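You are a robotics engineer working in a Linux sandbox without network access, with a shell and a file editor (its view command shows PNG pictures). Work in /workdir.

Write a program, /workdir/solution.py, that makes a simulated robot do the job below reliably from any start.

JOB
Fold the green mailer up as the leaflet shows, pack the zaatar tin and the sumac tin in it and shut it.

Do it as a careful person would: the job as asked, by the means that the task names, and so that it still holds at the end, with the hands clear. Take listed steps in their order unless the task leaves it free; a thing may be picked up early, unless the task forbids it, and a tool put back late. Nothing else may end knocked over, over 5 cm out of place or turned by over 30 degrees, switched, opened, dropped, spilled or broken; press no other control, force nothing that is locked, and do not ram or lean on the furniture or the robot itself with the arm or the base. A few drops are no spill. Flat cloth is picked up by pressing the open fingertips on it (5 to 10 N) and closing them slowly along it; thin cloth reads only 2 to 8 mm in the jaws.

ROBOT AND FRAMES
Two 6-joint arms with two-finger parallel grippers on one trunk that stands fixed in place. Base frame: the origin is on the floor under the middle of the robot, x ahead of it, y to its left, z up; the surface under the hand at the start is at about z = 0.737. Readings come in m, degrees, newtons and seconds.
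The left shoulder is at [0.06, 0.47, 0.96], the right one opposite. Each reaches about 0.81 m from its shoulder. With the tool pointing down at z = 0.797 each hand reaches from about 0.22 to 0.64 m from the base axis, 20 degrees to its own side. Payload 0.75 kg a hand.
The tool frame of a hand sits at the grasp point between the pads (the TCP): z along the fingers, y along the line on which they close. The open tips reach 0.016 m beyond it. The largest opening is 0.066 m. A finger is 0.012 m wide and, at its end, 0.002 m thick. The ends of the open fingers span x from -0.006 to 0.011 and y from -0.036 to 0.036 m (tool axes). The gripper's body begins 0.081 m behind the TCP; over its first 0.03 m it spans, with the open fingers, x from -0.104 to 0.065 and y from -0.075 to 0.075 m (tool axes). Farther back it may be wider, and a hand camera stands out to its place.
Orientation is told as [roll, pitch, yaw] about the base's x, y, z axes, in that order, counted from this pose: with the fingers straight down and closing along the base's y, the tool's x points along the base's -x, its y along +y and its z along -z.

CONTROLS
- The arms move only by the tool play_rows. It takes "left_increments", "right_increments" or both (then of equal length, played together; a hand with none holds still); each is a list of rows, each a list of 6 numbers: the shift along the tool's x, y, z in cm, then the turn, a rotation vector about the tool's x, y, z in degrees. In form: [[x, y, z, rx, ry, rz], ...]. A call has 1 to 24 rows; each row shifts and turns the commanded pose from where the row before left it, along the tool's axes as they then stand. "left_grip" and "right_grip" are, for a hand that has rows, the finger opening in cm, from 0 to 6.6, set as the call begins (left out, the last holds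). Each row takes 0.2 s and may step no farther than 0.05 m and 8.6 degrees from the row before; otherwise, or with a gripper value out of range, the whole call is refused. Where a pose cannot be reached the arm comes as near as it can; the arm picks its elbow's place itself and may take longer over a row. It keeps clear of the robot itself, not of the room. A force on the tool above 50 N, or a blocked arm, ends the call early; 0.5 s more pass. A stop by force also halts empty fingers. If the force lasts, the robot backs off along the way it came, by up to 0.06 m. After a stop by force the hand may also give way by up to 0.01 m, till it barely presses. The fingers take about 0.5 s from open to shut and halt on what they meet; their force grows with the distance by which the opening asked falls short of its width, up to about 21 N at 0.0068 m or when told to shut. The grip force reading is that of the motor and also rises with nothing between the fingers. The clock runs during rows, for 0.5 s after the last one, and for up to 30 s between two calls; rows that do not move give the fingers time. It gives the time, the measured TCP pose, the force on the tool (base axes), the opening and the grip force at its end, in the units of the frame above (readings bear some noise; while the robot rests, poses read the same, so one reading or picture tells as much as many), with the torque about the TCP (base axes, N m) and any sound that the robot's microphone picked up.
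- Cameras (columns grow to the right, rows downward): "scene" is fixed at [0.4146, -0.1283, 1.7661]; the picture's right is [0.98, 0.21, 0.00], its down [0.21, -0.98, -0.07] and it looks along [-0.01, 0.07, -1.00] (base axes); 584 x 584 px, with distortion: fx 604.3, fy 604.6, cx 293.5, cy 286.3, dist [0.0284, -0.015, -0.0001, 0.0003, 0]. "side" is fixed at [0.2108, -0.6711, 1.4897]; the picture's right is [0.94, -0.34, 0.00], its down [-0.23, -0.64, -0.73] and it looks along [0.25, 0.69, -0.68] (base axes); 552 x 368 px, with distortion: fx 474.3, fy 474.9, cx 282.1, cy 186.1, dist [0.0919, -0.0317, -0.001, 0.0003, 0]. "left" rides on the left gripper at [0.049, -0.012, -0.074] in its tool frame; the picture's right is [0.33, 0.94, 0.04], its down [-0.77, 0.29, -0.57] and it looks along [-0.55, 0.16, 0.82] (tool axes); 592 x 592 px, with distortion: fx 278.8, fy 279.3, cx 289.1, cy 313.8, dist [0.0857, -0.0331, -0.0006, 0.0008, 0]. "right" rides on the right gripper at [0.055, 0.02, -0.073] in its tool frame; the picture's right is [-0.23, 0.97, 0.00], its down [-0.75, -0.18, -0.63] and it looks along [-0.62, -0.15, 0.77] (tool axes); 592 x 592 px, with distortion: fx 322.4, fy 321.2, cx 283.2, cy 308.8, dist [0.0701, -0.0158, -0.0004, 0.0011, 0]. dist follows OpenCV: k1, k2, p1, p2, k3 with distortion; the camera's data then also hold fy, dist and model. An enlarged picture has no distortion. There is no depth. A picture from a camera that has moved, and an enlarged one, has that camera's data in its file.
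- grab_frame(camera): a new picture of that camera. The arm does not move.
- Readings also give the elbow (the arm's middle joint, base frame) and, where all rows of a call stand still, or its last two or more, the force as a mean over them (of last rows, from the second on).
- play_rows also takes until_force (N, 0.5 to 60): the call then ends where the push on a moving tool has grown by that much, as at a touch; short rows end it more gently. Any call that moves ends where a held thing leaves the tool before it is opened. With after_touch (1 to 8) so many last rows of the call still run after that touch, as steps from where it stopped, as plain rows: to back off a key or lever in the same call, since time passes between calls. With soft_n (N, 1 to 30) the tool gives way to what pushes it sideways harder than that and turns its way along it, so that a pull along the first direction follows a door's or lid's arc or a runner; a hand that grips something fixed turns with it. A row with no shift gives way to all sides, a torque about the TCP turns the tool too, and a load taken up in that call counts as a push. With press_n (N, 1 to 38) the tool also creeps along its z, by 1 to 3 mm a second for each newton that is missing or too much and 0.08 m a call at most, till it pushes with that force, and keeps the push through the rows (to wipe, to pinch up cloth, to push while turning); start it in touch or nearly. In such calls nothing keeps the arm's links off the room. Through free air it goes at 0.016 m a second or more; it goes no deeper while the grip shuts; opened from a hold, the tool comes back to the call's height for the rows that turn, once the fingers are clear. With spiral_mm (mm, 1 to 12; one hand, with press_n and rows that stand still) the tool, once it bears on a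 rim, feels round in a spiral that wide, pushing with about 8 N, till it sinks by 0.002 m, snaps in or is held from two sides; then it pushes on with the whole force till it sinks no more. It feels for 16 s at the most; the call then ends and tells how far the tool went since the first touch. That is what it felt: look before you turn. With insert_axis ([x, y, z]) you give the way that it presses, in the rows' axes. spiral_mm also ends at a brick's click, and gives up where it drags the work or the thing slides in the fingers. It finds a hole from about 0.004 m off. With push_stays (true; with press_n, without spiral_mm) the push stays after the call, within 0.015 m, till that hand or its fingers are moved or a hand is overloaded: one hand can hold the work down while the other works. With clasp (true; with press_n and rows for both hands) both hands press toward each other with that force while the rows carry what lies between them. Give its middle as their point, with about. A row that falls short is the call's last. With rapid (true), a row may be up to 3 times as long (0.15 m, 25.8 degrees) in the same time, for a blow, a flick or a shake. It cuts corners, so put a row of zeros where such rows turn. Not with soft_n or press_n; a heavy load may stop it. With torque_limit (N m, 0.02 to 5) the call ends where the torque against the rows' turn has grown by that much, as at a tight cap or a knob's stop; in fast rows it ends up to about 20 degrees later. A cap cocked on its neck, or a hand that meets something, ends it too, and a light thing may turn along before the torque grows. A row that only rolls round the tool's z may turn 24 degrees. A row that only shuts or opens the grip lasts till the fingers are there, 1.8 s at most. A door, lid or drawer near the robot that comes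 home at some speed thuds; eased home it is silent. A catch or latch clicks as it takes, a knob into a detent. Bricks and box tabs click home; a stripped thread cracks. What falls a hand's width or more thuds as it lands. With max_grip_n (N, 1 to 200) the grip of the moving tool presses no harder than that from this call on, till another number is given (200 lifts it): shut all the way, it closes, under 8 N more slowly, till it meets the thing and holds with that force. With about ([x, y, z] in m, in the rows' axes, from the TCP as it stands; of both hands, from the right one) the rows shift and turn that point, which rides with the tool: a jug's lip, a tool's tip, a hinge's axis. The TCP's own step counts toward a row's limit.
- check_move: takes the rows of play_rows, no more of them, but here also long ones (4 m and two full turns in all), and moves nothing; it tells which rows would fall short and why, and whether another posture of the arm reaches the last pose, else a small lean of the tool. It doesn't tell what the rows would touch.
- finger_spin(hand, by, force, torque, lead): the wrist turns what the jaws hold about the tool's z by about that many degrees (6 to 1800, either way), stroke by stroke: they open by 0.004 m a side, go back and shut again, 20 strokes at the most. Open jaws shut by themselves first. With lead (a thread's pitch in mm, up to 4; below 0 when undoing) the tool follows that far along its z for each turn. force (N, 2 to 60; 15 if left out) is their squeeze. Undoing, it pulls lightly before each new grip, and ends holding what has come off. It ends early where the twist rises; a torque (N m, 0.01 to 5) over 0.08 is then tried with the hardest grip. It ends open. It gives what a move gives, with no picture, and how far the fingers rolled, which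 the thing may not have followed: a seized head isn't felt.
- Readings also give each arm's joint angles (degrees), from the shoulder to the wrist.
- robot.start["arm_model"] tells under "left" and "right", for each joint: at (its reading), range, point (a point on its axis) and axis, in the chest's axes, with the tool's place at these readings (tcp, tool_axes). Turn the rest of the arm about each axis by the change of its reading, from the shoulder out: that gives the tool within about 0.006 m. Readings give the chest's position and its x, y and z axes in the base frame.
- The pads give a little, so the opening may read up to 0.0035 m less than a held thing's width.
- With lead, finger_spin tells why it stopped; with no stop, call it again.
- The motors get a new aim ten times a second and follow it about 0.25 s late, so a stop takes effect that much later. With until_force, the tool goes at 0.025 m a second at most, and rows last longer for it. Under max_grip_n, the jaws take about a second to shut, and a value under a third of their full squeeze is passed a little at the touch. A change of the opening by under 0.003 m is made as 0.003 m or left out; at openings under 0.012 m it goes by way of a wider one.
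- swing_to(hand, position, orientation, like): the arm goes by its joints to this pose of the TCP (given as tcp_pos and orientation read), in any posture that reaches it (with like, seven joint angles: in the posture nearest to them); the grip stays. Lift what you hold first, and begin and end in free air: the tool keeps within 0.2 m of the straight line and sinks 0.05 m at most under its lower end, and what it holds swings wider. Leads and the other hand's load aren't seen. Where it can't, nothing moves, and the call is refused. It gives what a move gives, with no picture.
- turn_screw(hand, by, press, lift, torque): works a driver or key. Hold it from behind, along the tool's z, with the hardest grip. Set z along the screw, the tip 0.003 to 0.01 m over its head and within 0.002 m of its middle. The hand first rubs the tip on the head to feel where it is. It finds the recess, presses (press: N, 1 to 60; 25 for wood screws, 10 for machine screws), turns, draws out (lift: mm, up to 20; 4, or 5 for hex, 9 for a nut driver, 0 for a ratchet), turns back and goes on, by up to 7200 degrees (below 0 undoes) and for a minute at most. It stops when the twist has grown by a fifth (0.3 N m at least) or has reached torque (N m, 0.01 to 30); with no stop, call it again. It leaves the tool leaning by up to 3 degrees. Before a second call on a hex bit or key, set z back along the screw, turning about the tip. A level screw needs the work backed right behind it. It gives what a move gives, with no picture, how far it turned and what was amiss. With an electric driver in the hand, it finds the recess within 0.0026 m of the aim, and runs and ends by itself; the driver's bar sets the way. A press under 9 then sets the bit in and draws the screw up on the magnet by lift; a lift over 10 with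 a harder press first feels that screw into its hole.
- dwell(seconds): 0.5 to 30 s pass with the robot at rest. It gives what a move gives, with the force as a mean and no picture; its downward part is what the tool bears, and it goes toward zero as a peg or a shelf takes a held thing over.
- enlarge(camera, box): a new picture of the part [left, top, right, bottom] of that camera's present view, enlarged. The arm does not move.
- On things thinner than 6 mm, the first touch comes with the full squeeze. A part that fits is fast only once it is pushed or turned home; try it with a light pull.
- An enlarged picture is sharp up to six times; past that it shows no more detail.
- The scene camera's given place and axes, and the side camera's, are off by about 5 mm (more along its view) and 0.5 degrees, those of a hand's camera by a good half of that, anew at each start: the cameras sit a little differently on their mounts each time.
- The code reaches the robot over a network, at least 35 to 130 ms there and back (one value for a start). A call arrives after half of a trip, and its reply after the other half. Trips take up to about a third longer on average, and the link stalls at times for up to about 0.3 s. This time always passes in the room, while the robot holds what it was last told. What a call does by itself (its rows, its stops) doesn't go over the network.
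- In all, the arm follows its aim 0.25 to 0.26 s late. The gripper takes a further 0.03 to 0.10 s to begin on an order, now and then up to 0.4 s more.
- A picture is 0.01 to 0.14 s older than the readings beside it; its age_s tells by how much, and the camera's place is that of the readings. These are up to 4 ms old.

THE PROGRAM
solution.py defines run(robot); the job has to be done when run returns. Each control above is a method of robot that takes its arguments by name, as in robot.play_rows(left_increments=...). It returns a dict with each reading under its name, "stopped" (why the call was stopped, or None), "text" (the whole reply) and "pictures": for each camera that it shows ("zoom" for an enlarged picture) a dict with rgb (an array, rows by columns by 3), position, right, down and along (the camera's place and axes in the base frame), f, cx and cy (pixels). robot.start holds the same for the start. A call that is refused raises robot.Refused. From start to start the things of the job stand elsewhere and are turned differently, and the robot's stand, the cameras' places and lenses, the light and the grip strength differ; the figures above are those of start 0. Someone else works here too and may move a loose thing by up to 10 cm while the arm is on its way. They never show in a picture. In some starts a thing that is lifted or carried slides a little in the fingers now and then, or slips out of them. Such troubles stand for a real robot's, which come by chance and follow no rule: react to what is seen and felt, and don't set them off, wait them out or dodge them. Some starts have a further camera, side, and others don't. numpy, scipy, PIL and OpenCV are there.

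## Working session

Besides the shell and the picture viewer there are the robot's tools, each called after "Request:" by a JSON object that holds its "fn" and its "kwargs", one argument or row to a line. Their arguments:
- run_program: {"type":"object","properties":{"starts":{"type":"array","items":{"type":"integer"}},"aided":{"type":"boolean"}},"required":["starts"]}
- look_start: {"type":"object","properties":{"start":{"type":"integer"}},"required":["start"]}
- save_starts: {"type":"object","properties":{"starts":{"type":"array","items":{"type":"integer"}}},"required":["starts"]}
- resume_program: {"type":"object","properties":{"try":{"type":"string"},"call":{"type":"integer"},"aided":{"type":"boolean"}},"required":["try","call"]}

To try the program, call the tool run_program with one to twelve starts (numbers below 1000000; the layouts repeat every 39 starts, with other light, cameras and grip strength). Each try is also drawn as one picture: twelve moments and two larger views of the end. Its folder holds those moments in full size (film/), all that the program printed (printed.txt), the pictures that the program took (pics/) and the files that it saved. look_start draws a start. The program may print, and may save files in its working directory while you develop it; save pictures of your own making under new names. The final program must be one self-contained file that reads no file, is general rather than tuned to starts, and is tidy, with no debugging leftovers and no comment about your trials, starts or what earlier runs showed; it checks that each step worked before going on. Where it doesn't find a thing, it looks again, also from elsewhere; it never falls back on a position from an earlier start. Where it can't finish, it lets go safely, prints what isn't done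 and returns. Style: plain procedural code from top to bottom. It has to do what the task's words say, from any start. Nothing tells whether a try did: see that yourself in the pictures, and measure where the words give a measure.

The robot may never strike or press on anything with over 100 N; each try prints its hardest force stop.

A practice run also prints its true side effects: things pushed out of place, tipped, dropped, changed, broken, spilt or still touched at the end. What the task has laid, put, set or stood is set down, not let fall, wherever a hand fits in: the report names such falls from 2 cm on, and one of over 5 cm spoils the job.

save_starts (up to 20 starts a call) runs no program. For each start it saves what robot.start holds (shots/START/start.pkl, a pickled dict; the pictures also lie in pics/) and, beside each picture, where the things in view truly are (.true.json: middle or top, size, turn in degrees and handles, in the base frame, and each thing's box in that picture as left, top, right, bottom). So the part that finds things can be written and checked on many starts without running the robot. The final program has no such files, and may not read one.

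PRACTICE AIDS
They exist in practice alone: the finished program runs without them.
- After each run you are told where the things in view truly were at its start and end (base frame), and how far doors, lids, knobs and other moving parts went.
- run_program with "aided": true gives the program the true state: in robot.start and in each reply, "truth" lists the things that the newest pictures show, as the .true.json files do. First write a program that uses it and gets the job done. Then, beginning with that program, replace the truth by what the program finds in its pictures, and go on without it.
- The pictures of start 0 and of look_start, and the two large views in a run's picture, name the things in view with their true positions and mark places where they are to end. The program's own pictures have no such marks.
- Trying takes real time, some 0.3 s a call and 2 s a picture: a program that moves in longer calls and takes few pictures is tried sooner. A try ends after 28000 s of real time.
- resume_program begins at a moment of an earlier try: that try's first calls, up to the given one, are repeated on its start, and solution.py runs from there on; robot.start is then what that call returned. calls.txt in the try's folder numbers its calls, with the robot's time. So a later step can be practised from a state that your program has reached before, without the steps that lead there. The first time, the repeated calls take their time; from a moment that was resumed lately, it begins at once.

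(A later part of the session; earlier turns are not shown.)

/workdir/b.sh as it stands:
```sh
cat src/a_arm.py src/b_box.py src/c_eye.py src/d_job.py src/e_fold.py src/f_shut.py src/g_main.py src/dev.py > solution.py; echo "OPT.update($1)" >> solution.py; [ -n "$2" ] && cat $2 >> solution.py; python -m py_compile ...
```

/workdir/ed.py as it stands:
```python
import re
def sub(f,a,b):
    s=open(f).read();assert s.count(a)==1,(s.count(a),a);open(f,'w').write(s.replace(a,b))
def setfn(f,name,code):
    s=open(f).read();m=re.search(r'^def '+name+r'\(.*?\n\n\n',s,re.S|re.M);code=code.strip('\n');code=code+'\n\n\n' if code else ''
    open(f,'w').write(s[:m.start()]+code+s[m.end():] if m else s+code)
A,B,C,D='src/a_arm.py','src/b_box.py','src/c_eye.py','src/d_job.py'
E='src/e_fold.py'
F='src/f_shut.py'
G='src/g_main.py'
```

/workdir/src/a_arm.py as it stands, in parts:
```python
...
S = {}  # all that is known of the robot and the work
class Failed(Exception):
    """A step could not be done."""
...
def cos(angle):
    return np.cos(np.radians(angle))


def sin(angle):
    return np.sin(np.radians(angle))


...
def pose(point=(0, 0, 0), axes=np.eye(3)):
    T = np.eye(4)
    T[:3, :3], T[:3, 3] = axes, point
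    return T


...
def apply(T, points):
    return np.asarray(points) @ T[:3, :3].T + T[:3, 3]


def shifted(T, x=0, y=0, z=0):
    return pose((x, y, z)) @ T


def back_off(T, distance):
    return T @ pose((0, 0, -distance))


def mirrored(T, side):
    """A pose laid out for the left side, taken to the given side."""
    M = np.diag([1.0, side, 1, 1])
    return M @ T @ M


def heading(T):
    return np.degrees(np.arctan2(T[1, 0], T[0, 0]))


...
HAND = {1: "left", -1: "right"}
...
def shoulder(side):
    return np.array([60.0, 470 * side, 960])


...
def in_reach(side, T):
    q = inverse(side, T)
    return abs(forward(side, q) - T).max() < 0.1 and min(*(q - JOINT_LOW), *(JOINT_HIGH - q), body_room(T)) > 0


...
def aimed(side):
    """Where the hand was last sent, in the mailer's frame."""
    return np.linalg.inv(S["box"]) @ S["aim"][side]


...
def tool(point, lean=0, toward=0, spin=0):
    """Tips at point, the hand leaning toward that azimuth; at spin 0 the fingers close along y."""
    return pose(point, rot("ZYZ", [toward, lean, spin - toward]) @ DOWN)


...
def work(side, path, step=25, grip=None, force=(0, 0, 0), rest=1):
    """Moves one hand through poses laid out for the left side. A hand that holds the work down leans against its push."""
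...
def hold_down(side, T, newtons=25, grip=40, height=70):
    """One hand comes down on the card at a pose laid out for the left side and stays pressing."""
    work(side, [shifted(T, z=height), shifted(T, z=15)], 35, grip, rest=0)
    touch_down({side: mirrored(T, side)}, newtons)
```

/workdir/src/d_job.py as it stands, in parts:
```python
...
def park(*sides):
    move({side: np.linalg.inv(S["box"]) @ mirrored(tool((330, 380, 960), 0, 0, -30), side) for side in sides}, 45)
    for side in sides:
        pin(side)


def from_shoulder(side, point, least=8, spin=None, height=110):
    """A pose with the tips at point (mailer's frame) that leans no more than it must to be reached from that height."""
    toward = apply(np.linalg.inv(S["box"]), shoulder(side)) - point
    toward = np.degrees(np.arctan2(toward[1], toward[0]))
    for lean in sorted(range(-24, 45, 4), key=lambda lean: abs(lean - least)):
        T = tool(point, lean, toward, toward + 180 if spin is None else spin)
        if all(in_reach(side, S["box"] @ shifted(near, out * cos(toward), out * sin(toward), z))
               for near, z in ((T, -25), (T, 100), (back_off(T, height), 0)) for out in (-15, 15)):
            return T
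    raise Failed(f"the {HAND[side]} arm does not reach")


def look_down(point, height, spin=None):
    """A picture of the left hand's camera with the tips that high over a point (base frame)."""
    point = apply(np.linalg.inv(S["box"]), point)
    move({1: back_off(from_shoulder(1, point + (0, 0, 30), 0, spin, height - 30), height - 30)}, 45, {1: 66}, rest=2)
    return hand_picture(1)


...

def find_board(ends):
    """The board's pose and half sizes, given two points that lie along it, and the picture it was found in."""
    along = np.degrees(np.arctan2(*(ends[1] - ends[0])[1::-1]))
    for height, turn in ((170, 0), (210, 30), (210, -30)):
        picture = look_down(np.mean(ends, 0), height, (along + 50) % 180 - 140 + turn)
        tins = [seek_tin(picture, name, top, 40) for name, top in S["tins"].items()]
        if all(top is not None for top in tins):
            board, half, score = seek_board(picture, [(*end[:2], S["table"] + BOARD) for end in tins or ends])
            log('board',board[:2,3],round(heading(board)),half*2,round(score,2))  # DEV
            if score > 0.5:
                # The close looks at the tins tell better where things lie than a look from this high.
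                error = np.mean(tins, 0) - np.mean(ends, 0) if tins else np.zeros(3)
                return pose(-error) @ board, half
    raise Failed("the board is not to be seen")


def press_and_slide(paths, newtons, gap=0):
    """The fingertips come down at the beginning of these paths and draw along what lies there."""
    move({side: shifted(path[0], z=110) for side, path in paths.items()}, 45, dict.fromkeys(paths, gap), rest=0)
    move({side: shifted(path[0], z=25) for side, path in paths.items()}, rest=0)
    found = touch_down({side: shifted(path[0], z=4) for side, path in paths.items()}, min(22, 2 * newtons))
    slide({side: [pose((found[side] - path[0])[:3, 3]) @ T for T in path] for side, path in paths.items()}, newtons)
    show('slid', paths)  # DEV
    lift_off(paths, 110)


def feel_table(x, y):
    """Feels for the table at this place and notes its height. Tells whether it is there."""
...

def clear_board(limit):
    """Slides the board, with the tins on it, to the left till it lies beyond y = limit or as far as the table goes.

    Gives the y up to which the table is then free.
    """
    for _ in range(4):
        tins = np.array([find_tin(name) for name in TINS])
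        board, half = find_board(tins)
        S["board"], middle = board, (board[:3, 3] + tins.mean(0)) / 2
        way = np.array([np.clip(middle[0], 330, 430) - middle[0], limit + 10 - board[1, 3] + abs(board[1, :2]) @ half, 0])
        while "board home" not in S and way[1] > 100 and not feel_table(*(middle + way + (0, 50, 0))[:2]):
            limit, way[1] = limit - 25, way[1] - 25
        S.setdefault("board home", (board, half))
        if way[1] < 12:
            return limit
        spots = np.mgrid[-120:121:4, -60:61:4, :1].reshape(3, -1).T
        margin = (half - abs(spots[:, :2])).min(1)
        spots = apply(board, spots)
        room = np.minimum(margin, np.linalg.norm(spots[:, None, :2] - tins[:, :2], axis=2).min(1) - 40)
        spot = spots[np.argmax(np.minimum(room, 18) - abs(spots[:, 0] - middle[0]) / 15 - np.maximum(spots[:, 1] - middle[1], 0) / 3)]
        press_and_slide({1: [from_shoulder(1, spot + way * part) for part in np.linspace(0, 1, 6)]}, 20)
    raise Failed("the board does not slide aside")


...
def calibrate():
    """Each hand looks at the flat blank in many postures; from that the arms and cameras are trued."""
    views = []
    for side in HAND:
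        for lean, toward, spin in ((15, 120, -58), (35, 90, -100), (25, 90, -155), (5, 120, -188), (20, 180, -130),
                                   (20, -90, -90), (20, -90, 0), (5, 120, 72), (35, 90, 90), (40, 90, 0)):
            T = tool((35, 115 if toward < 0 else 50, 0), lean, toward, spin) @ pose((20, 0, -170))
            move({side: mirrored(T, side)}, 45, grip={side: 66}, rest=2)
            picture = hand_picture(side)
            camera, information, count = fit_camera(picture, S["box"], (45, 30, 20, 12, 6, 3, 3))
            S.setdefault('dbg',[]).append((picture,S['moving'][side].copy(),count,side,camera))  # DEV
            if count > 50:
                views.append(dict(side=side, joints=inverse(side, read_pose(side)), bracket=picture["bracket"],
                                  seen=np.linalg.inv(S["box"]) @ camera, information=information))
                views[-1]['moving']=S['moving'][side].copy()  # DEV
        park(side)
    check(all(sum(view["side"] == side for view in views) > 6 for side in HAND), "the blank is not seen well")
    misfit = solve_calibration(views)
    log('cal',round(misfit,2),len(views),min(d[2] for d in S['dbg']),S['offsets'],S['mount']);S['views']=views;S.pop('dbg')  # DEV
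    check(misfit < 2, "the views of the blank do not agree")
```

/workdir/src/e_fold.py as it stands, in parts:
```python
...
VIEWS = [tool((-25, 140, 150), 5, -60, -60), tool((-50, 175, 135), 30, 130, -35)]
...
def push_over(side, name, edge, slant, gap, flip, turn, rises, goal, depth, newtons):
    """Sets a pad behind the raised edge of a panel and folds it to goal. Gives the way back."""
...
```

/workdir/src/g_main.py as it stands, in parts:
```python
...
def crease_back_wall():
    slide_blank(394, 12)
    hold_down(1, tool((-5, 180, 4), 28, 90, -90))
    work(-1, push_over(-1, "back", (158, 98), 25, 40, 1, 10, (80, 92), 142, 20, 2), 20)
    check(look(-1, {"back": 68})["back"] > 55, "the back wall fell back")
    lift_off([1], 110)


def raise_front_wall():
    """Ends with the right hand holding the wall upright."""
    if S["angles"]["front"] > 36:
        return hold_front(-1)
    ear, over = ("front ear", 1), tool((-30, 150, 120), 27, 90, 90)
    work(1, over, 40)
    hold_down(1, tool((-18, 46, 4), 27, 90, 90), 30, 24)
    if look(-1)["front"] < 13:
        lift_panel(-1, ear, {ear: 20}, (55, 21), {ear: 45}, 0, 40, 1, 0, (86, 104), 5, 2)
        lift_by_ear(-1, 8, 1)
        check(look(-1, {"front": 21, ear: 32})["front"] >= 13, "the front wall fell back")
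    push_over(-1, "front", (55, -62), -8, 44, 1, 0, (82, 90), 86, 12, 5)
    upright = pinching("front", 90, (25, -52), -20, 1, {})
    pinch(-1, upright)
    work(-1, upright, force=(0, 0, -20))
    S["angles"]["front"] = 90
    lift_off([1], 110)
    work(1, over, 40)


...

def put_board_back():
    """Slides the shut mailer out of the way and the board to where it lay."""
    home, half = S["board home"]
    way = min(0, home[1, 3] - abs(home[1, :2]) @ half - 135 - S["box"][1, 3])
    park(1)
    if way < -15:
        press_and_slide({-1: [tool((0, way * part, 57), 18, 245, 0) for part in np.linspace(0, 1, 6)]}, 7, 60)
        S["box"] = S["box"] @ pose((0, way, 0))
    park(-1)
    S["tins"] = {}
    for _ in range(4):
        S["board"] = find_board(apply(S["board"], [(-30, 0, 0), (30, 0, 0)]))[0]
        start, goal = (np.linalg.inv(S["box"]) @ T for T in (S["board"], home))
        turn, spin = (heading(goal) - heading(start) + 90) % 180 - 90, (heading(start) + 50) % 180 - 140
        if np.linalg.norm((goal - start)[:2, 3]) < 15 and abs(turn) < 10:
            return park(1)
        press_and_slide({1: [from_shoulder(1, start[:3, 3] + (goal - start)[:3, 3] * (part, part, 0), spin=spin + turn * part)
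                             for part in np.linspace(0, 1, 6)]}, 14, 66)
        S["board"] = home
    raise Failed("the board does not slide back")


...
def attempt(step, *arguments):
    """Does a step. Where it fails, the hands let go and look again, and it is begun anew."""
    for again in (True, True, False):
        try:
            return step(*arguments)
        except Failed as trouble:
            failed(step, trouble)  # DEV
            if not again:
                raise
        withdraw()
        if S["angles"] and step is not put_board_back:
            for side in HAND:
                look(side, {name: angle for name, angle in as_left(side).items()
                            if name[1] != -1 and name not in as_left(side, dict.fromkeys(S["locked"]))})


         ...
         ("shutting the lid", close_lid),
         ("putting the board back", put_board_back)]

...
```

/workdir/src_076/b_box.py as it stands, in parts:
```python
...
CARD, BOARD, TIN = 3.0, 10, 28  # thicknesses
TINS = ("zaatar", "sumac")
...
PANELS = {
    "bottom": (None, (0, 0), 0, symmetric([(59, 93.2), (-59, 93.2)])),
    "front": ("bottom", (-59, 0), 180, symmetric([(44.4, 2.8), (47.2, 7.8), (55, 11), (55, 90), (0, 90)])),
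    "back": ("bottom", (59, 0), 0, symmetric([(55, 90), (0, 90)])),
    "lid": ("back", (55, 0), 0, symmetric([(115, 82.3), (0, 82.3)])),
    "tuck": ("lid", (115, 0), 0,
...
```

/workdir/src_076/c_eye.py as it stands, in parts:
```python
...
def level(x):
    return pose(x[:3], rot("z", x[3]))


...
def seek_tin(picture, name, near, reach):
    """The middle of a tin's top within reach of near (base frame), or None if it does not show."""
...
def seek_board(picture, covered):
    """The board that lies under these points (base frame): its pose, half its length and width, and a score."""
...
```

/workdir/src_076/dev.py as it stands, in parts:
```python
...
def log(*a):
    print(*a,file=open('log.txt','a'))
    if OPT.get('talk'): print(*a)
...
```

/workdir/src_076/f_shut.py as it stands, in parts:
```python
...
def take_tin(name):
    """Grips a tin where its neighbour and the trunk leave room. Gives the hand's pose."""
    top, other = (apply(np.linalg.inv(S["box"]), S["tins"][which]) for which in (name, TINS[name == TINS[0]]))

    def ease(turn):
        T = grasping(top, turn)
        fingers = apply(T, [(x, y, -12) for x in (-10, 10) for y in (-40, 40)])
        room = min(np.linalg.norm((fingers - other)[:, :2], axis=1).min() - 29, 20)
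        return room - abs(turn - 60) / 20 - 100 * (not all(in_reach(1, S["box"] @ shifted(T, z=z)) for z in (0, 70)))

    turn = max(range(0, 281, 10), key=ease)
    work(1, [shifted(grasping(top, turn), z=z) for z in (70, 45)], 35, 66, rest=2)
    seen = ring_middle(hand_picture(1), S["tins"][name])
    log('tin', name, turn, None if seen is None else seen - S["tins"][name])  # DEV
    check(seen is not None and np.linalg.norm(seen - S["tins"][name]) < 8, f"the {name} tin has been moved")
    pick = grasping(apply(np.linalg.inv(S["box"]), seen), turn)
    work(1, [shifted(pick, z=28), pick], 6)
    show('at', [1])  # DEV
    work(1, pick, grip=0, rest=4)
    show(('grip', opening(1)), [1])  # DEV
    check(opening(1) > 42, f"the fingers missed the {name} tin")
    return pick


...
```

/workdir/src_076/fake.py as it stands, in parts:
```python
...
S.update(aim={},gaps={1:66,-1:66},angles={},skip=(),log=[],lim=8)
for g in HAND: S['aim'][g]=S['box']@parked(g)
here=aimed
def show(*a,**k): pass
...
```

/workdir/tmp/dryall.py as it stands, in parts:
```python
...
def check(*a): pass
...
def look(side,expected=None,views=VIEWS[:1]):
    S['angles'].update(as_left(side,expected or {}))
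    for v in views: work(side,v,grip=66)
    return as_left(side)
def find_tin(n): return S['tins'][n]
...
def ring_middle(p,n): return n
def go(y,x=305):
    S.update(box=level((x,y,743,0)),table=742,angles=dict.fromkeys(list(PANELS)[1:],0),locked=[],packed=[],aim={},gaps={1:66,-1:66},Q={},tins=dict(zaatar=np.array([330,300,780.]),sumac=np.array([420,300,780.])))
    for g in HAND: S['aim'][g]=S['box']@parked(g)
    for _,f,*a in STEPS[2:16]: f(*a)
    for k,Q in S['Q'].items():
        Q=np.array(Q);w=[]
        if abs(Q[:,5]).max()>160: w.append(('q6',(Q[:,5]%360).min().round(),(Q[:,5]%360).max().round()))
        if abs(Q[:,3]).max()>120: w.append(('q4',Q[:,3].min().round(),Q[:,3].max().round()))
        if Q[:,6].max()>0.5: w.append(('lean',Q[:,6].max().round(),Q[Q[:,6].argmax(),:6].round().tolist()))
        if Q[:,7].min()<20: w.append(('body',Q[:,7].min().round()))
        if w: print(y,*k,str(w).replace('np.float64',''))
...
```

View /workdir/tmp/m.png

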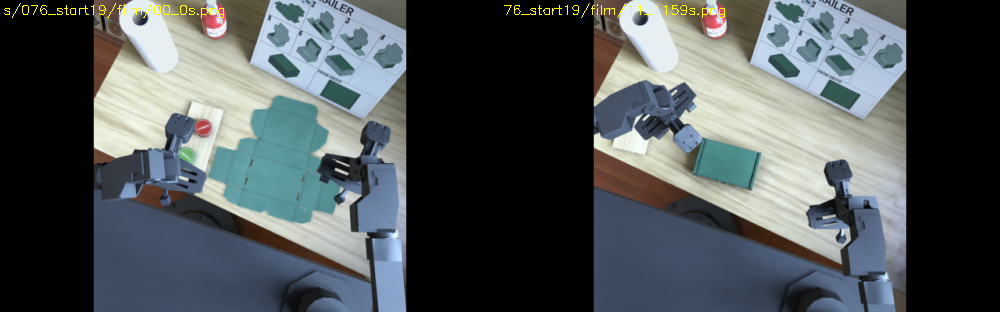

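```bash
cd /workdir && for s in 33 2 17 0 5 13 19 22 27; do echo $s $(sed '/saved s1 /q' runs/076_start$s/log.txt | grep -E '^board|^slid' | cut -c1-44 | tr '\n' ';'); done; cat > tmp/e.py <<'EOF'
from ed import *
setfn(D,'from_shoulder','''
def from_shoulder(side, point, least=8, spin=None, height=110):
    """A pose with the tips at point (mailer's frame) that leans no more than it must to be reached from that height."""
    x, y, _ = apply(np.linalg.inv(S["box"]), shoulder(side)) - point
    for toward in np.degrees(np.arctan2(y, x)) + side * np.arange(0, 81, 20):
        for lean in sorted(range(-28, 45, 4), key=lambda lean: abs(lean - least)):
            T = tool(point, lean, toward, toward + 180 if spin is None else spin)
            if all(in_reach(side, S["box"] @ shifted(near, out * cos(toward), out * sin(toward), z))
                   for near, z in ((T, -25), (T, 100), (back_off(T, height), 0)) for out in (-15, 15)):
                return T
    raise Failed(f"the {HAND[side]} arm does not reach")
''')
setfn(D,'find_board','''
def find_board(places):
    """The board's pose and half sizes. Each of the places where it may lie is a pair of points along it."""
    for height, turn in ((170, 0), (210, 30), (210, -30)):
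        for ends in places:
            along = np.degrees(np.arctan2(*(ends[1] - ends[0])[1::-1]))
            picture = look_down(np.mean(ends, 0), height, (along + 50) % 180 - 140 + turn)
            tins = [seek_tin(picture, name, top, 40) for name, top in S["tins"].items()]
            if any(top is None for top in tins):
                continue
            board, half, score = seek_board(picture, [(*end[:2], S["table"] + BOARD) for end in tins or ends])
            log('board',board[:2,3],round(heading(board)),half*2,round(score,2))  # DEV
            if score > 0.5:
                # The close looks at the tins tell better where things lie than a look from this high.
                error = np.mean(tins, 0) - np.mean(ends, 0) if tins else np.zeros(3)
                return pose(-error) @ board, half
    raise Failed("the board is not to be seen")
''')
setfn(D,'clear_board','''
def slide_board(way):
    """Slides the board by a free spot, away from its left end, which may jut over the table's edge."""
    board, half, tins = S["board"], S["board home"][1], list(S["tins"].values())
    middle = np.mean([board[:3, 3]] * 2 + tins, 0)
    spots = np.mgrid[-120:121:4, -60:61:4, :1].reshape(3, -1).T
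    margin, spots = (half - abs(spots[:, :2])).min(1), apply(board, spots)
    room = np.min([margin] + [np.linalg.norm((spots - top)[:, :2], axis=1) - 40 for top in tins], 0)
    x, y = (spots - middle).T[:2]
    near_trunk = np.maximum(280 - spots[:, 0] - min(way[0], 0), 0)
    spot = spots[np.argmax(np.minimum(room, 18) - np.hypot(x, y / 2) / 15 - np.maximum(y, 0) / 3 - near_trunk / 5)]
    press_and_slide({1: [from_shoulder(1, spot + way * part) for part in np.linspace(0, 1, 6)]}, 20)


def clear_board(limit):
    """Slides the board, with the tins on it, to the left till it lies beyond y = limit or as far as the table goes.

    Gives the y up to which the table is then free.
    """
    S["box"] = pose()
    for _ in range(4):
        tins = np.array([find_tin(name) for name in TINS])
        board, half = find_board([tins])
        S["board"], middle = board, (board[:3, 3] + tins.mean(0)) / 2
        way = np.array([np.clip(middle[0], 330, 430) - middle[0], limit + 10 - board[1, 3] + abs(board[1, :2]) @ half, 0])
        while "board home" not in S and way[1] > 100 and not feel_table(*(middle + way + (0, 50, 0))[:2]):
            limit, way[1] = limit - 25, way[1] - 25
        S.setdefault("board home", (board, half))
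        if way[1] < 12 and way[0] < 40:
            return limit
        slide_board(np.maximum(way, (-np.inf, 0, 0)))
    raise Failed("the board does not slide aside")
''')
sub(D,'def press_and_slide(paths, newtons, gap=0):','def press_and_slide(paths, newtons):')
sub(D,'dict.fromkeys(paths, gap)','dict.fromkeys(paths, 0)')
sub(D,'''    check(misfit < 2, "the views of the blank do not agree")
''','''    check(misfit < 2, "the views of the blank do not agree")
    S["table"] = S["box"][2, 3] - CARD / 2
''')
setfn(G,'put_board_back','''
def push_box_aside():
    """The open left fingers push the shut mailer to the right till the board's place is free."""
    home, half = S["board home"]
    goal = home[1, 3] - abs(home[1, :2]) @ half - 135
    if S["box"][1, 3] > goal + 15:
        path = [tool((0, y, 24), 26, 90, 90) for y in np.linspace(120, 101 + goal - S["box"][1, 3], 6)]
        park(-1)
        work(1, [shifted(path[0], y=10, z=100), shifted(path[0], z=20)], 35, 66, rest=0)
        work(1, path, 8)
        work(1, [shifted(path[-1], y=15), shifted(path[-1], y=50, z=100)], 20, rest=0)
    park(1)
    look(-1)
    check(S["box"][1, 3] < goal + 30, "the mailer does not slide aside")
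    park(-1)


def put_board_back():
    S.update(box=pose(), angles={}, tins={})
    way = np.zeros(3)
    for _ in range(4):
        ends = apply(S["board"], [(-30, 0, 0), (30, 0, 0)])
        S["board"] = find_board([ends + way * part for part in np.linspace(1, 0, 1 + int(np.linalg.norm(way) / 40))])[0]
        way = (S["board home"][0] - S["board"])[:3, 3] * (1, 1, 0)
        if np.linalg.norm(way) < 15:
            return park(1)
        slide_board(way)
    raise Failed("the board does not slide back")
''')
sub(G,'''        work(1, [shifted(path[-1], y=15), shifted(path[-1], y=50, z=100)], 20, rest=0)
''','''        work(1, [shifted(path[-1], y=15), shifted(path[-1], y=50, z=100)], 20, rest=0)
        S["box"] = S["box"] @ pose((0, goal - S["box"][1, 3], 0))
''')
sub(G,'''         ("putting the board back"''','''         ("pushing the mailer off the board's place", push_box_aside),
         ("putting the board back"''')
sub(G,'if S["angles"] and step is not put_board_back:','if S["angles"]:')
sub(F,'''    work(1, [shifted(pick, z=28), pick], 6)
    show('at', [1])  # DEV
    work(1, pick, grip=0, rest=4)
''','''    work(1, [shifted(pick, z=38), shifted(pick, z=26)], 6)
    show('above', [1])  # DEV
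    pick = shifted(pick, *0.7 * (aimed(1) - here(1))[:2, 3])
    work(1, shifted(pick, z=6), 6)
    show('at', [1])  # DEV
    check(here(1)[2, 3] < pick[2, 3] + 12, f"a finger has come down on the {name} tin")
    work(1, pick, 6)
    work(1, pick, grip=0, rest=4)
''')
sub(G,'tool((-5, 180, 4), 28, 90, -90))','tool((-5, 180, 4), 28, 90, -90), 30, 60)')
EOF
PYTHONPATH=. python tmp/e.py
sed -i "s/S\['box'\]@parked(g)/mirrored(tool((330,380,960),0,0,-30),g)/" src/fake.py tmp/dryall.py
sed -i "s/^here=aimed/here=aimed;S['force']={g:np.zeros(3) for g in HAND};S['adrift']=set()/" src/fake.py tmp/dryall.py
cat > tmp/t12.py <<'EOF'
exec(open('src/fake.py').read())
zshow=show
for y in (-100,-30):
 for hold,gap,v,sl in ((((-18,46,4),27,90,90),24,-62,-8),(((-4,40,4),27,90,90),50,-62,-8),(((-4,30,4),30,90,90),50,-52,-12),(((-4,36,4),30,90,90),52,-56,-10)):
  print('--',y,hold,gap,v,sl)
  S['box']=level((394,y,743,-2-y/17));S['locked']=[]
  S['angles']=dict.fromkeys(list(PANELS)[1:],0);S['angles'].update({'front':22,'back':70,('front ear',-1):32})
  S['skip']=[];S['lim']=25
  S['aim'][1]=S['box']@tool((-30, 150, 120), 27, 90, 90);S['aim'][-1]=S['box']@mirrored(VIEWS[0],-1)
  hold_down(1,tool(*hold),30,gap)
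  S['skip']=['front']
  push_over(-1, "front", (55, v), sl, 44, 1, 0, (82, 90), 86, 12, 5)
  S['angles']['front']=90;S['skip']=[];work(1,tool(*hold))
EOF
python tmp/t12.py
```

```text
33 board [381.5 -14.8] 74 [215. 108.] 0.85;slid Le[-4,0,0]F[-10,2,23] box[305,-340,747,;board [371.6 279.1] 76 [212. 107.] 0.84;slid Re[-4,6,0]F[7,3,0] box[-21,137,0,5,0];slid Le[-1,1,1]F[4,-8,6] Re[7,-11,1]F[-7,-22;slid Le[-2,1,0]F[4,-9,4] Re[4,-3,0]F[-2,-14,;
2 board [317.9 173.8] -6 [220. 98.] 0.88;slid Le[0,7,0]F[-10,7,31] box[238,-83,740,13;board [321.7 273.8] 2 [219. 98.] 0.85;slid Le[9,4,0]F[-10,5,12] Re[1,1,0]F[-5,-8,8;
17 board [276.9 315.4] 12 [193. 110.] 0.86;slid Le[5,1,-5]F[-6,7,4] Re[0,-2,1]F[7,5,5] ;slid Le[2,11,-3]F[-22,19,24] Re[-6,1,-3]F[3,;slid Le[12,10,-4]F[-3,5,2] Re[-2,-1,-2]F[5,3;slid Le[9,7,-2]F[-6,4,5] Re[-5,-2,-4]F[6,4,1;
0 board [402.7 129.9] 14 [200. 108.] 1.0;slid Le[-2,9,-1]F[-11,3,24] box[394,-146,738;board [403.7 282.9] 15 [202. 107.] 1.0;slid Le[-1,4,0]F[7,-6,3] Re[4,-4,0]F[-1,-9,1;
5 board [481.1 148.6] -18 [219. 102.] 0.74;slid Le[-1,3,0]F[-6,-1,25] box[318,-140,739,;board [442.5 294.3] -20 [220. 103.] 0.73;slid Le[0,3,0]F[5,-8,6] Re[1,2,0]F[-4,-10,12;
13 board [380. 54.5] 6 [198. 105.] 0.89;slid Le[2,5,0]F[-4,0,22] box[345,-273,742,5,;board [374.3 273.9] 21 [200. 106.] 0.88;slid Le[-2,3,0]F[-10,2,24] ;board [372.7 292.5] 21 [199. 105.] 0.91;slid Le[-1,4,-1]F[4,-7,4] Re[7,-12,0]F[-1,-1;slid Le[-2,2,0]F[2,-7,5] Re[2,-2,0]F[1,-10,1;
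19 board [435.4 42.8] 2 [217. 108.] 0.84;slid Le[3,7,2]F[-8,4,26] box[377,-246,743,2,;board [393.9 270.8] 2 [210. 108.] 0.87;slid Le[-1,1,0]F[4,-8,6] Re[10,-14,-1]F[-2,-;slid Le[-1,3,0]F[5,-7,4] Re[1,-2,0]F[0,-12,1;
22 board [430.5 5.3] 10 [219. 108.] 0.8;slid Le[3,7,2]F[-6,3,23] box[337,-294,742,-6;board [422.8 285. ] 27 [216. 108.] 0.89;slid Le[-1,0,0]F[3,-7,12] ;board [422.3 303.7] 27 [217. 108.] 0.86;slid Re[-17,19,0]F[4,6,2] box[-31,160,-1,12,;slid Le[2,4,1]F[3,-6,7] Re[-3,5,0]F[-1,-9,11;
27 board [317.7 288.4] -9 [198. 112.] 0.98;slid Le[-2,2,0]F[3,-7,4] Re[0,-2,0]F[1,-10,1;
-- -100 ((-18, 46, 4), 27, 90, 90) 24 -62 -8
1 touch_down L:front=(24,tf+,0) L:bearL=(24,rail,0) L:table=(15,f+,0)
2 push_over R:fearR=(24,tf-,1)
3 push_over R:fearR=(18,tf-,1) R:plat=(29,rail,0) R:table=(23,f-,1) R:hand=(28,cam,1)
4 push_over R:fearR=(15,tf-,0) R:table=(23,f-,0) R:hand=(22,cam,0)
5 push_over R:fearR=(15,tf-,0) R:table=(23,f-,0) R:hand=(21,cam,1)
6  L:front=(8,f+,0) L:fearL=(8,f+,0) L:bearL=(24,rail,0) L:table=(15,f+,0) R:hand=(27,cam,0)
-- -100 ((-4, 40, 4), 27, 90, 90) 50 -62 -8
7 hold_down L:wingL=(14,rail,1) L:lid=(19,rail,1)
8 touch_down L:back=(21,rail,0) L:lid=(14,rail,0) L:bearL=(15,rail,0) L:wingL=(11,rail,0) L:table=(15,f+,0)
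9 push_over R:fearR=(24,tf-,1)
10 push_over R:fearR=(18,tf-,1) R:plat=(29,rail,0) R:table=(23,f-,1)
11 push_over R:fearR=(15,tf-,0) R:table=(23,f-,0) R:hand=(28,cam,0)
12 push_over R:fearR=(15,tf-,0) R:table=(23,f-,0) R:hand=(21,cam,9)
13  L:front=(9,f+,0) L:back=(21,rail,0) L:lid=(14,rail,0) L:fearL=(9,bf+,0) L:bearL=(15,rail,0) L:wingL=(11,rail,0) L:table=(15,f+,0) R:hand=(22,cam,0)
-- -100 ((-4, 30, 4), 30, 90, 90) 50 -52 -12
14 hold_down L:wingL=(13,rail,1) L:lid=(17,rail,1)
15 touch_down L:back=(15,rail,0) L:lid=(12,rail,0) L:bearL=(12,rail,0) L:wingL=(9,rail,0) L:table=(14,f+,0)
17 push_over R:plat=(29,rail,0) R:table=(22,f-,1)
18 push_over R:fearR=(22,f-,0) R:table=(22,f-,0) R:hand=(24,cam,0)
19 push_over R:fearR=(22,f-,0) R:table=(22,f-,0) R:hand=(15,cam,9)
20  L:front=(9,f+,0) L:back=(15,rail,0) L:lid=(12,rail,0) L:fearL=(7,rail,0) L:bearL=(12,rail,0) L:wingL=(9,rail,0) L:table=(14,f+,0) R:hand=(16,cam,0)
-- -100 ((-4, 36, 4), 30, 90, 90) 52 -56 -10
21 hold_down L:wingL=(13,rail,1) L:lid=(18,rail,1)
22 touch_down L:front=(24,tf+,0) L:back=(18,rail,0) L:lid=(13,rail,0) L:bearL=(12,rail,0) L:wingL=(10,rail,0) L:table=(14,f+,0)
24 push_over R:plat=(29,rail,0) R:fearR=(23,f-,1) R:table=(22,f-,1)
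25 push_over R:fearR=(19,f-,0) R:table=(22,f-,0) R:hand=(27,cam,0)
26 push_over R:fearR=(19,f-,0) R:table=(22,f-,0) R:hand=(20,cam,9)
27  L:front=(8,bf+,0) L:back=(18,rail,0) L:lid=(13,rail,0) L:fearL=(8,rail,0) L:bearL=(12,rail,0) L:wingL=(10,rail,0) L:table=(14,f+,0) R:hand=(21,cam,0)
-- -30 ((-18, 46, 4), 27, 90, 90) 24 -62 -8
29 touch_down L:front=(24,tf+,0) L:bearL=(24,rail,0) L:table=(15,f+,0)
30 push_over R:fearR=(24,tf-,1) R:plat=(27,rail,1)
31 push_over R:fearR=(18,tf-,1) R:plat=(25,rail,0) R:table=(23,f-,1) R:hand=(28,cam,1)
32 push_over R:fearR=(15,tf-,0) R:table=(23,f-,0) R:hand=(22,cam,0)
33 push_over R:fearR=(15,tf-,0) R:table=(23,f-,0) R:hand=(21,cam,1)
34  L:front=(8,bf+,0) L:fearL=(8,f+,0) L:bearL=(24,rail,0) L:table=(15,f+,0) R:hand=(27,cam,0)
-- -30 ((-4, 40, 4), 27, 90, 90) 50 -62 -8
35 hold_down L:wingL=(14,rail,1) L:lid=(19,rail,1)
36 touch_down L:lid=(14,rail,0) L:bearL=(15,rail,0) L:wingL=(11,rail,0) L:table=(15,f+,0) L:back=(21,rail,0)
37 push_over R:fearR=(24,tf-,1) R:plat=(27,rail,1)
38 push_over R:fearR=(18,tf-,1) R:plat=(25,rail,0) R:table=(23,f-,1)
39 push_over R:fearR=(15,tf-,0) R:table=(23,f-,0) R:hand=(28,cam,0)
40 push_over R:fearR=(15,tf-,0) R:table=(23,f-,0) R:hand=(21,cam,9)
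41  L:front=(10,f+,0) L:back=(21,rail,0) L:lid=(14,rail,0) L:fearL=(10,bf+,0) L:bearL=(15,rail,0) L:wingL=(11,rail,0) L:table=(15,f+,0) R:hand=(22,cam,0)
-- -30 ((-4, 30, 4), 30, 90, 90) 50 -52 -12
42 hold_down L:wingL=(13,rail,1) L:lid=(17,rail,1)
43 touch_down L:back=(15,rail,0) L:lid=(12,rail,0) L:bearL=(12,rail,0) L:wingL=(9,rail,0) L:table=(14,f+,0)
44 push_over R:plat=(27,rail,1)
45 push_over R:plat=(25,rail,0) R:table=(22,f-,1)
46 push_over R:fearR=(22,f-,0) R:table=(22,f-,0) R:hand=(24,cam,0)
47 push_over R:fearR=(22,f-,0) R:table=(22,f-,0) R:hand=(15,cam,9)
48  L:front=(10,f+,0) L:back=(15,rail,0) L:lid=(12,rail,0) L:fearL=(7,rail,0) L:bearL=(12,rail,0) L:wingL=(9,rail,0) L:table=(14,f+,0) R:hand=(16,cam,0)
-- -30 ((-4, 36, 4), 30, 90, 90) 52 -56 -10
49 hold_down L:wingL=(13,rail,1) L:lid=(18,rail,1)
50 touch_down L:front=(24,tf+,0) L:back=(18,rail,0) L:lid=(13,rail,0) L:bearL=(12,rail,0) L:wingL=(10,rail,0) L:table=(14,f+,0)
51 push_over R:plat=(27,rail,1)
52 push_over R:plat=(25,rail,0) R:fearR=(23,f-,1) R:table=(22,f-,1)
53 push_over R:fearR=(19,f-,0) R:table=(22,f-,0) R:hand=(27,cam,0)
54 push_over R:fearR=(19,f-,0) R:table=(22,f-,0) R:hand=(20,cam,9)
55  L:front=(8,f+,0) L:back=(18,rail,0) L:lid=(13,rail,0) L:fearL=(8,rail,0) L:bearL=(12,rail,0) L:wingL=(10,rail,0) L:table=(14,f+,0) R:hand=(21,cam,0)
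```

```bash
cd /workdir && python - <<'EOF'
s=open('tmp/t12.py').read()
import re
s=re.sub(r'in \(\(\(\(-18.*:',"in ((((-9,32,4),27,90,90),44,-44,-18),(((-9,30,4),27,90,90),44,-40,-21)):",s).replace('(-100,-30)','(-100,)')
open('tmp/t12.py','w').write(s)
EOF
python tmp/t12.py
```

```text
-- -100 ((-9, 32, 4), 27, 90, 90) 44 -44 -18
0 hold_down L:wingL=(19,rail,1) L:lid=(22,rail,1)
1 touch_down L:front=(23,tf+,0) L:back=(20,rail,0) L:lid=(17,rail,0) L:bearL=(17,rail,0) L:wingL=(14,rail,0) L:table=(15,f-,0)
3 push_over R:plat=(29,rail,0) R:table=(20,f-,1) R:hand=(28,cam,1)
4 push_over R:table=(20,f-,0) R:hand=(19,cam,0)
5 push_over R:table=(20,f-,0) R:hand=(13,cam,7)
6  L:front=(8,f+,0) L:back=(20,rail,0) L:lid=(17,rail,0) L:fearL=(9,bf+,0) L:bearL=(17,rail,0) L:wingL=(14,rail,0) L:table=(15,f-,0) R:hand=(15,cam,0)
-- -100 ((-9, 30, 4), 27, 90, 90) 44 -40 -21
7 hold_down L:wingL=(19,rail,1) L:lid=(22,rail,1)
8 touch_down L:front=(23,tf+,0) L:back=(19,rail,0) L:lid=(17,rail,0) L:bearL=(17,rail,0) L:wingL=(14,rail,0) L:table=(15,f+,0)
10 push_over R:plat=(29,rail,0) Rnear=(0,[49,24,125,43,14,93],1) R:table=(20,f-,1) R:hand=(28,cam,1)
11 push_over R:table=(20,f-,0) R:hand=(20,cam,0)
12 push_over R:table=(20,f-,0) R:hand=(13,cam,7)
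13  L:front=(7,f+,0) L:back=(19,rail,0) L:lid=(17,rail,0) L:fearL=(10,bf+,0) L:bearL=(17,rail,0) L:wingL=(14,rail,0) L:table=(15,f+,0) R:hand=(15,cam,0)
```

```bash
cd /workdir && cat > tmp/e.py <<'EOF'
from ed import *
sub(G,'hold_down(1, tool((-18, 46, 4), 27, 90, 90), 30, 24)','hold_down(1, tool((-9, 35, 4), 27, 90, 90), 32, 44)')
sub(G,'push_over(-1, "front", (55, -62), -8, 44','push_over(-1, "front", (55, -47), -16, 44')
EOF
PYTHONPATH=. python tmp/e.py; sed -i "s/STEPS\[2:16\]/STEPS[2:17]/; s/^def go(y,x=305):/def go(y,x=305):\n    S['board home']=(level((380,-19,750,74)),np.array([108,54]))/" tmp/dryall.py; python tmp/dryall.py -100 -35; sh b.sh "stop=1,last=0,talk=1"
```

```text
-100 lift_back_wall hold_down L [('body', (12.0))]
-100 lift_back_wall lift_back_wall L [('body', (12.0))]
-100 fold_ears sweep_ear L [('body', (11.0))]
-100 fold_ears sweep_ear R [('q6', (186.0), (259.0))]
-100 lift_side_wall prise_up R [('q6', (196.0), (218.0))]
-100 lock_side_wall iron_top L [('q4', (-121.0), (-109.0))]
-100 fold_lid bend_tuck R [('q4', (123.0), (141.0))]
-100 push_box_aside push_box_aside L [('lean', (11.0), [-60.0, 79.0, 11.0, -14.0, 68.0, -147.0])]
-35 lift_back_wall hold_down L [('body', (12.0))]
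-35 lift_back_wall lift_back_wall L [('body', (12.0))]
-35 fold_ears sweep_ear L [('body', (18.0))]
-35 fold_lid bend_tuck R [('q4', (123.0), (141.0))]
-35 push_box_aside push_box_aside L [('lean', (11.0), [-60.0, 79.0, 11.0, -14.0, 68.0, -147.0])]
```

Request:
{"fn": "run_program", "kwargs": {
  "starts": [24],
  "aided": true
}}

```text
start 24: the program ran to its end; ended at 61 s after 71 calls; force stops 0; side effects: tin board was pushed out of place; picture: runs/077_start24/film.png
truly, at the start (base frame, m): green mailer middle [0.341, -0.036, 0.748], turned -39.0 degrees; zaatar tin middle [0.26, 0.318, 0.771], turned -7.0 degrees; green mailer inside top [0.343, -0.033, 0.75], turned -39.0 degrees; sumac tin middle [0.225, 0.217, 0.771], turned 160.0 degrees; spray bottle middle [0.479, 0.541, 0.881], turned 80.0 degrees; green mailer front wall middle [0.287, -0.104, 0.748], turned to 0.0 degrees (shut 90.0, open 0.0); green mailer left front ear middle [0.197, -0.03, 0.748], turned to -0.0 degrees (shut 90.0, open 0.0); green mailer left outer wall middle [0.246, 0.039, 0.748], turned to -0.0 degrees (shut 90.0, open 0.0); narrow beech board middle [0.243, 0.253, 0.752], turned -25.0 degrees; green mailer left wall top middle [0.222, 0.059, 0.748], turned to 0.0 degrees (shut 90.0, open 0.0); green mailer left lid wing middle [0.369, 0.162, 0.748], turned to 0.0 degrees (shut 90.0, open 0.0); green mailer back wall middle [0.395, 0.031, 0.748], turned to -0.0 degrees (shut 90.0, open 0.0); green mailer right front ear middle [0.378, -0.175, 0.748], turned to -0.0 degrees (shut 90.0, open 0.0); green mailer tuck flap middle [0.499, 0.161, 0.748], turned to -0.0 degrees (shut 90.0, open 0.0); green mailer left inner wall middle [0.199,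 0.078, 0.748], turned to 0.0 degrees (shut 90.0, open 0.0); green mailer right outer wall middle [0.435, -0.112, 0.748], turned to -0.0 degrees (shut 90.0, open 0.0)
truly, at the end (base frame, m): green mailer middle [0.306, -0.052, 0.748], turned -87.0 degrees; zaatar tin middle [0.346, 0.404, 0.771], turned -1.0 degrees; green mailer inside top [0.31, -0.052, 0.75], turned -87.0 degrees; sumac tin middle [0.322, 0.299, 0.771], turned 166.0 degrees; narrow beech board middle [0.335, 0.338, 0.752], turned -19.0 degrees; spray bottle middle [0.479, 0.541, 0.881], turned 80.0 degrees; green mailer right inner wall middle [0.315, -0.234, 0.748], turned to -0.0 degrees (shut 90.0, open 0.0); green mailer right wall top middle [0.313, -0.203, 0.748], turned to 0.3 degrees (shut 90.0, open 0.0); green mailer right outer wall middle [0.312, -0.173, 0.748], turned to -0.0 degrees (shut 90.0, open 0.0); green mailer right back ear middle [0.397, -0.164, 0.748], turned to 0.0 degrees (shut 90.0, open 0.0); green mailer right front ear middle [0.226, -0.171, 0.748], turned to 0.0 degrees (shut 90.0, open 0.0); green mailer left inner wall middle [0.298, 0.13, 0.748], turned to -0.0 degrees (shut 90.0, open 0.0); green mailer right lid wing middle [0.484, -0.146, 0.748], turned to 0.0 degrees (shut 90.0, open 0.0); green mailer left wall top middle [0.299, 0.1, 0.748], turned to -0.0 degrees (shut 90.0, open 0.0); green mailer left outer wall middle [0.301, 0.069, 0.748], turned to 0.0 degrees (shut 90.0, open 0.0); green mailer left back ear middle [0.386, 0.068, 0.748], turned to -0.0 degrees (shut 90.0, open 0.0)
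truly, parts that move: green mailer front wall turns from 90 (shut) to 0 (open) degrees: 0 at the start, 0 to 0 on the way, 0 at the end; green mailer left front ear turns from 90 (shut) to 0 (open) degrees: -0 at the start, -0 to -0 on the way, -0 at the end; green mailer left outer wall turns from 90 (shut) to 0 (open) degrees: -0 at the start, -0 to -0 on the way, 0 at the end; green mailer left wall top turns from 90 (shut) to 0 (open) degrees: 0 at the start, 0 to 0 on the way, -0 at the end; green mailer left lid wing turns from 90 (shut) to 0 (open) degrees: 0 at the start, 0 to 0 on the way, 0 at the end; green mailer back wall turns from 90 (shut) to 0 (open) degrees: -0 at the start, -0.1 to -0 on the way, -0.1 at the end; green mailer right front ear turns from 90 (shut) to 0 (open) degrees: -0 at the start, -0 to -0 on the way, 0 at the end; green mailer tuck flap turns from 90 (shut) to 0 (open) degrees: -0 at the start, -0 to -0 on the way, -0 at the end
blank [339.  -22.7] 52 0.89
board [237.7 246.6] 68 [216. 114.] 0.78
slid Le[11,11,0]F[8,-5,5] box[341,-36,748,51,0]
board [341.7 326.5] 74 [216.  97.] 0.81
blank [339.  -22.7] 52 0.89
slid Le[4,-5,0]F[-8,7,10] Re[0,-1,1]F[7,6,4] box[-43,7,4,-49,0]
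blank [304.2 -38.1] 3 0.92
```

```bash
cd /workdir && sh b.sh "stop=3,set=dict(zs=2)"
```

```text
(no output)
```

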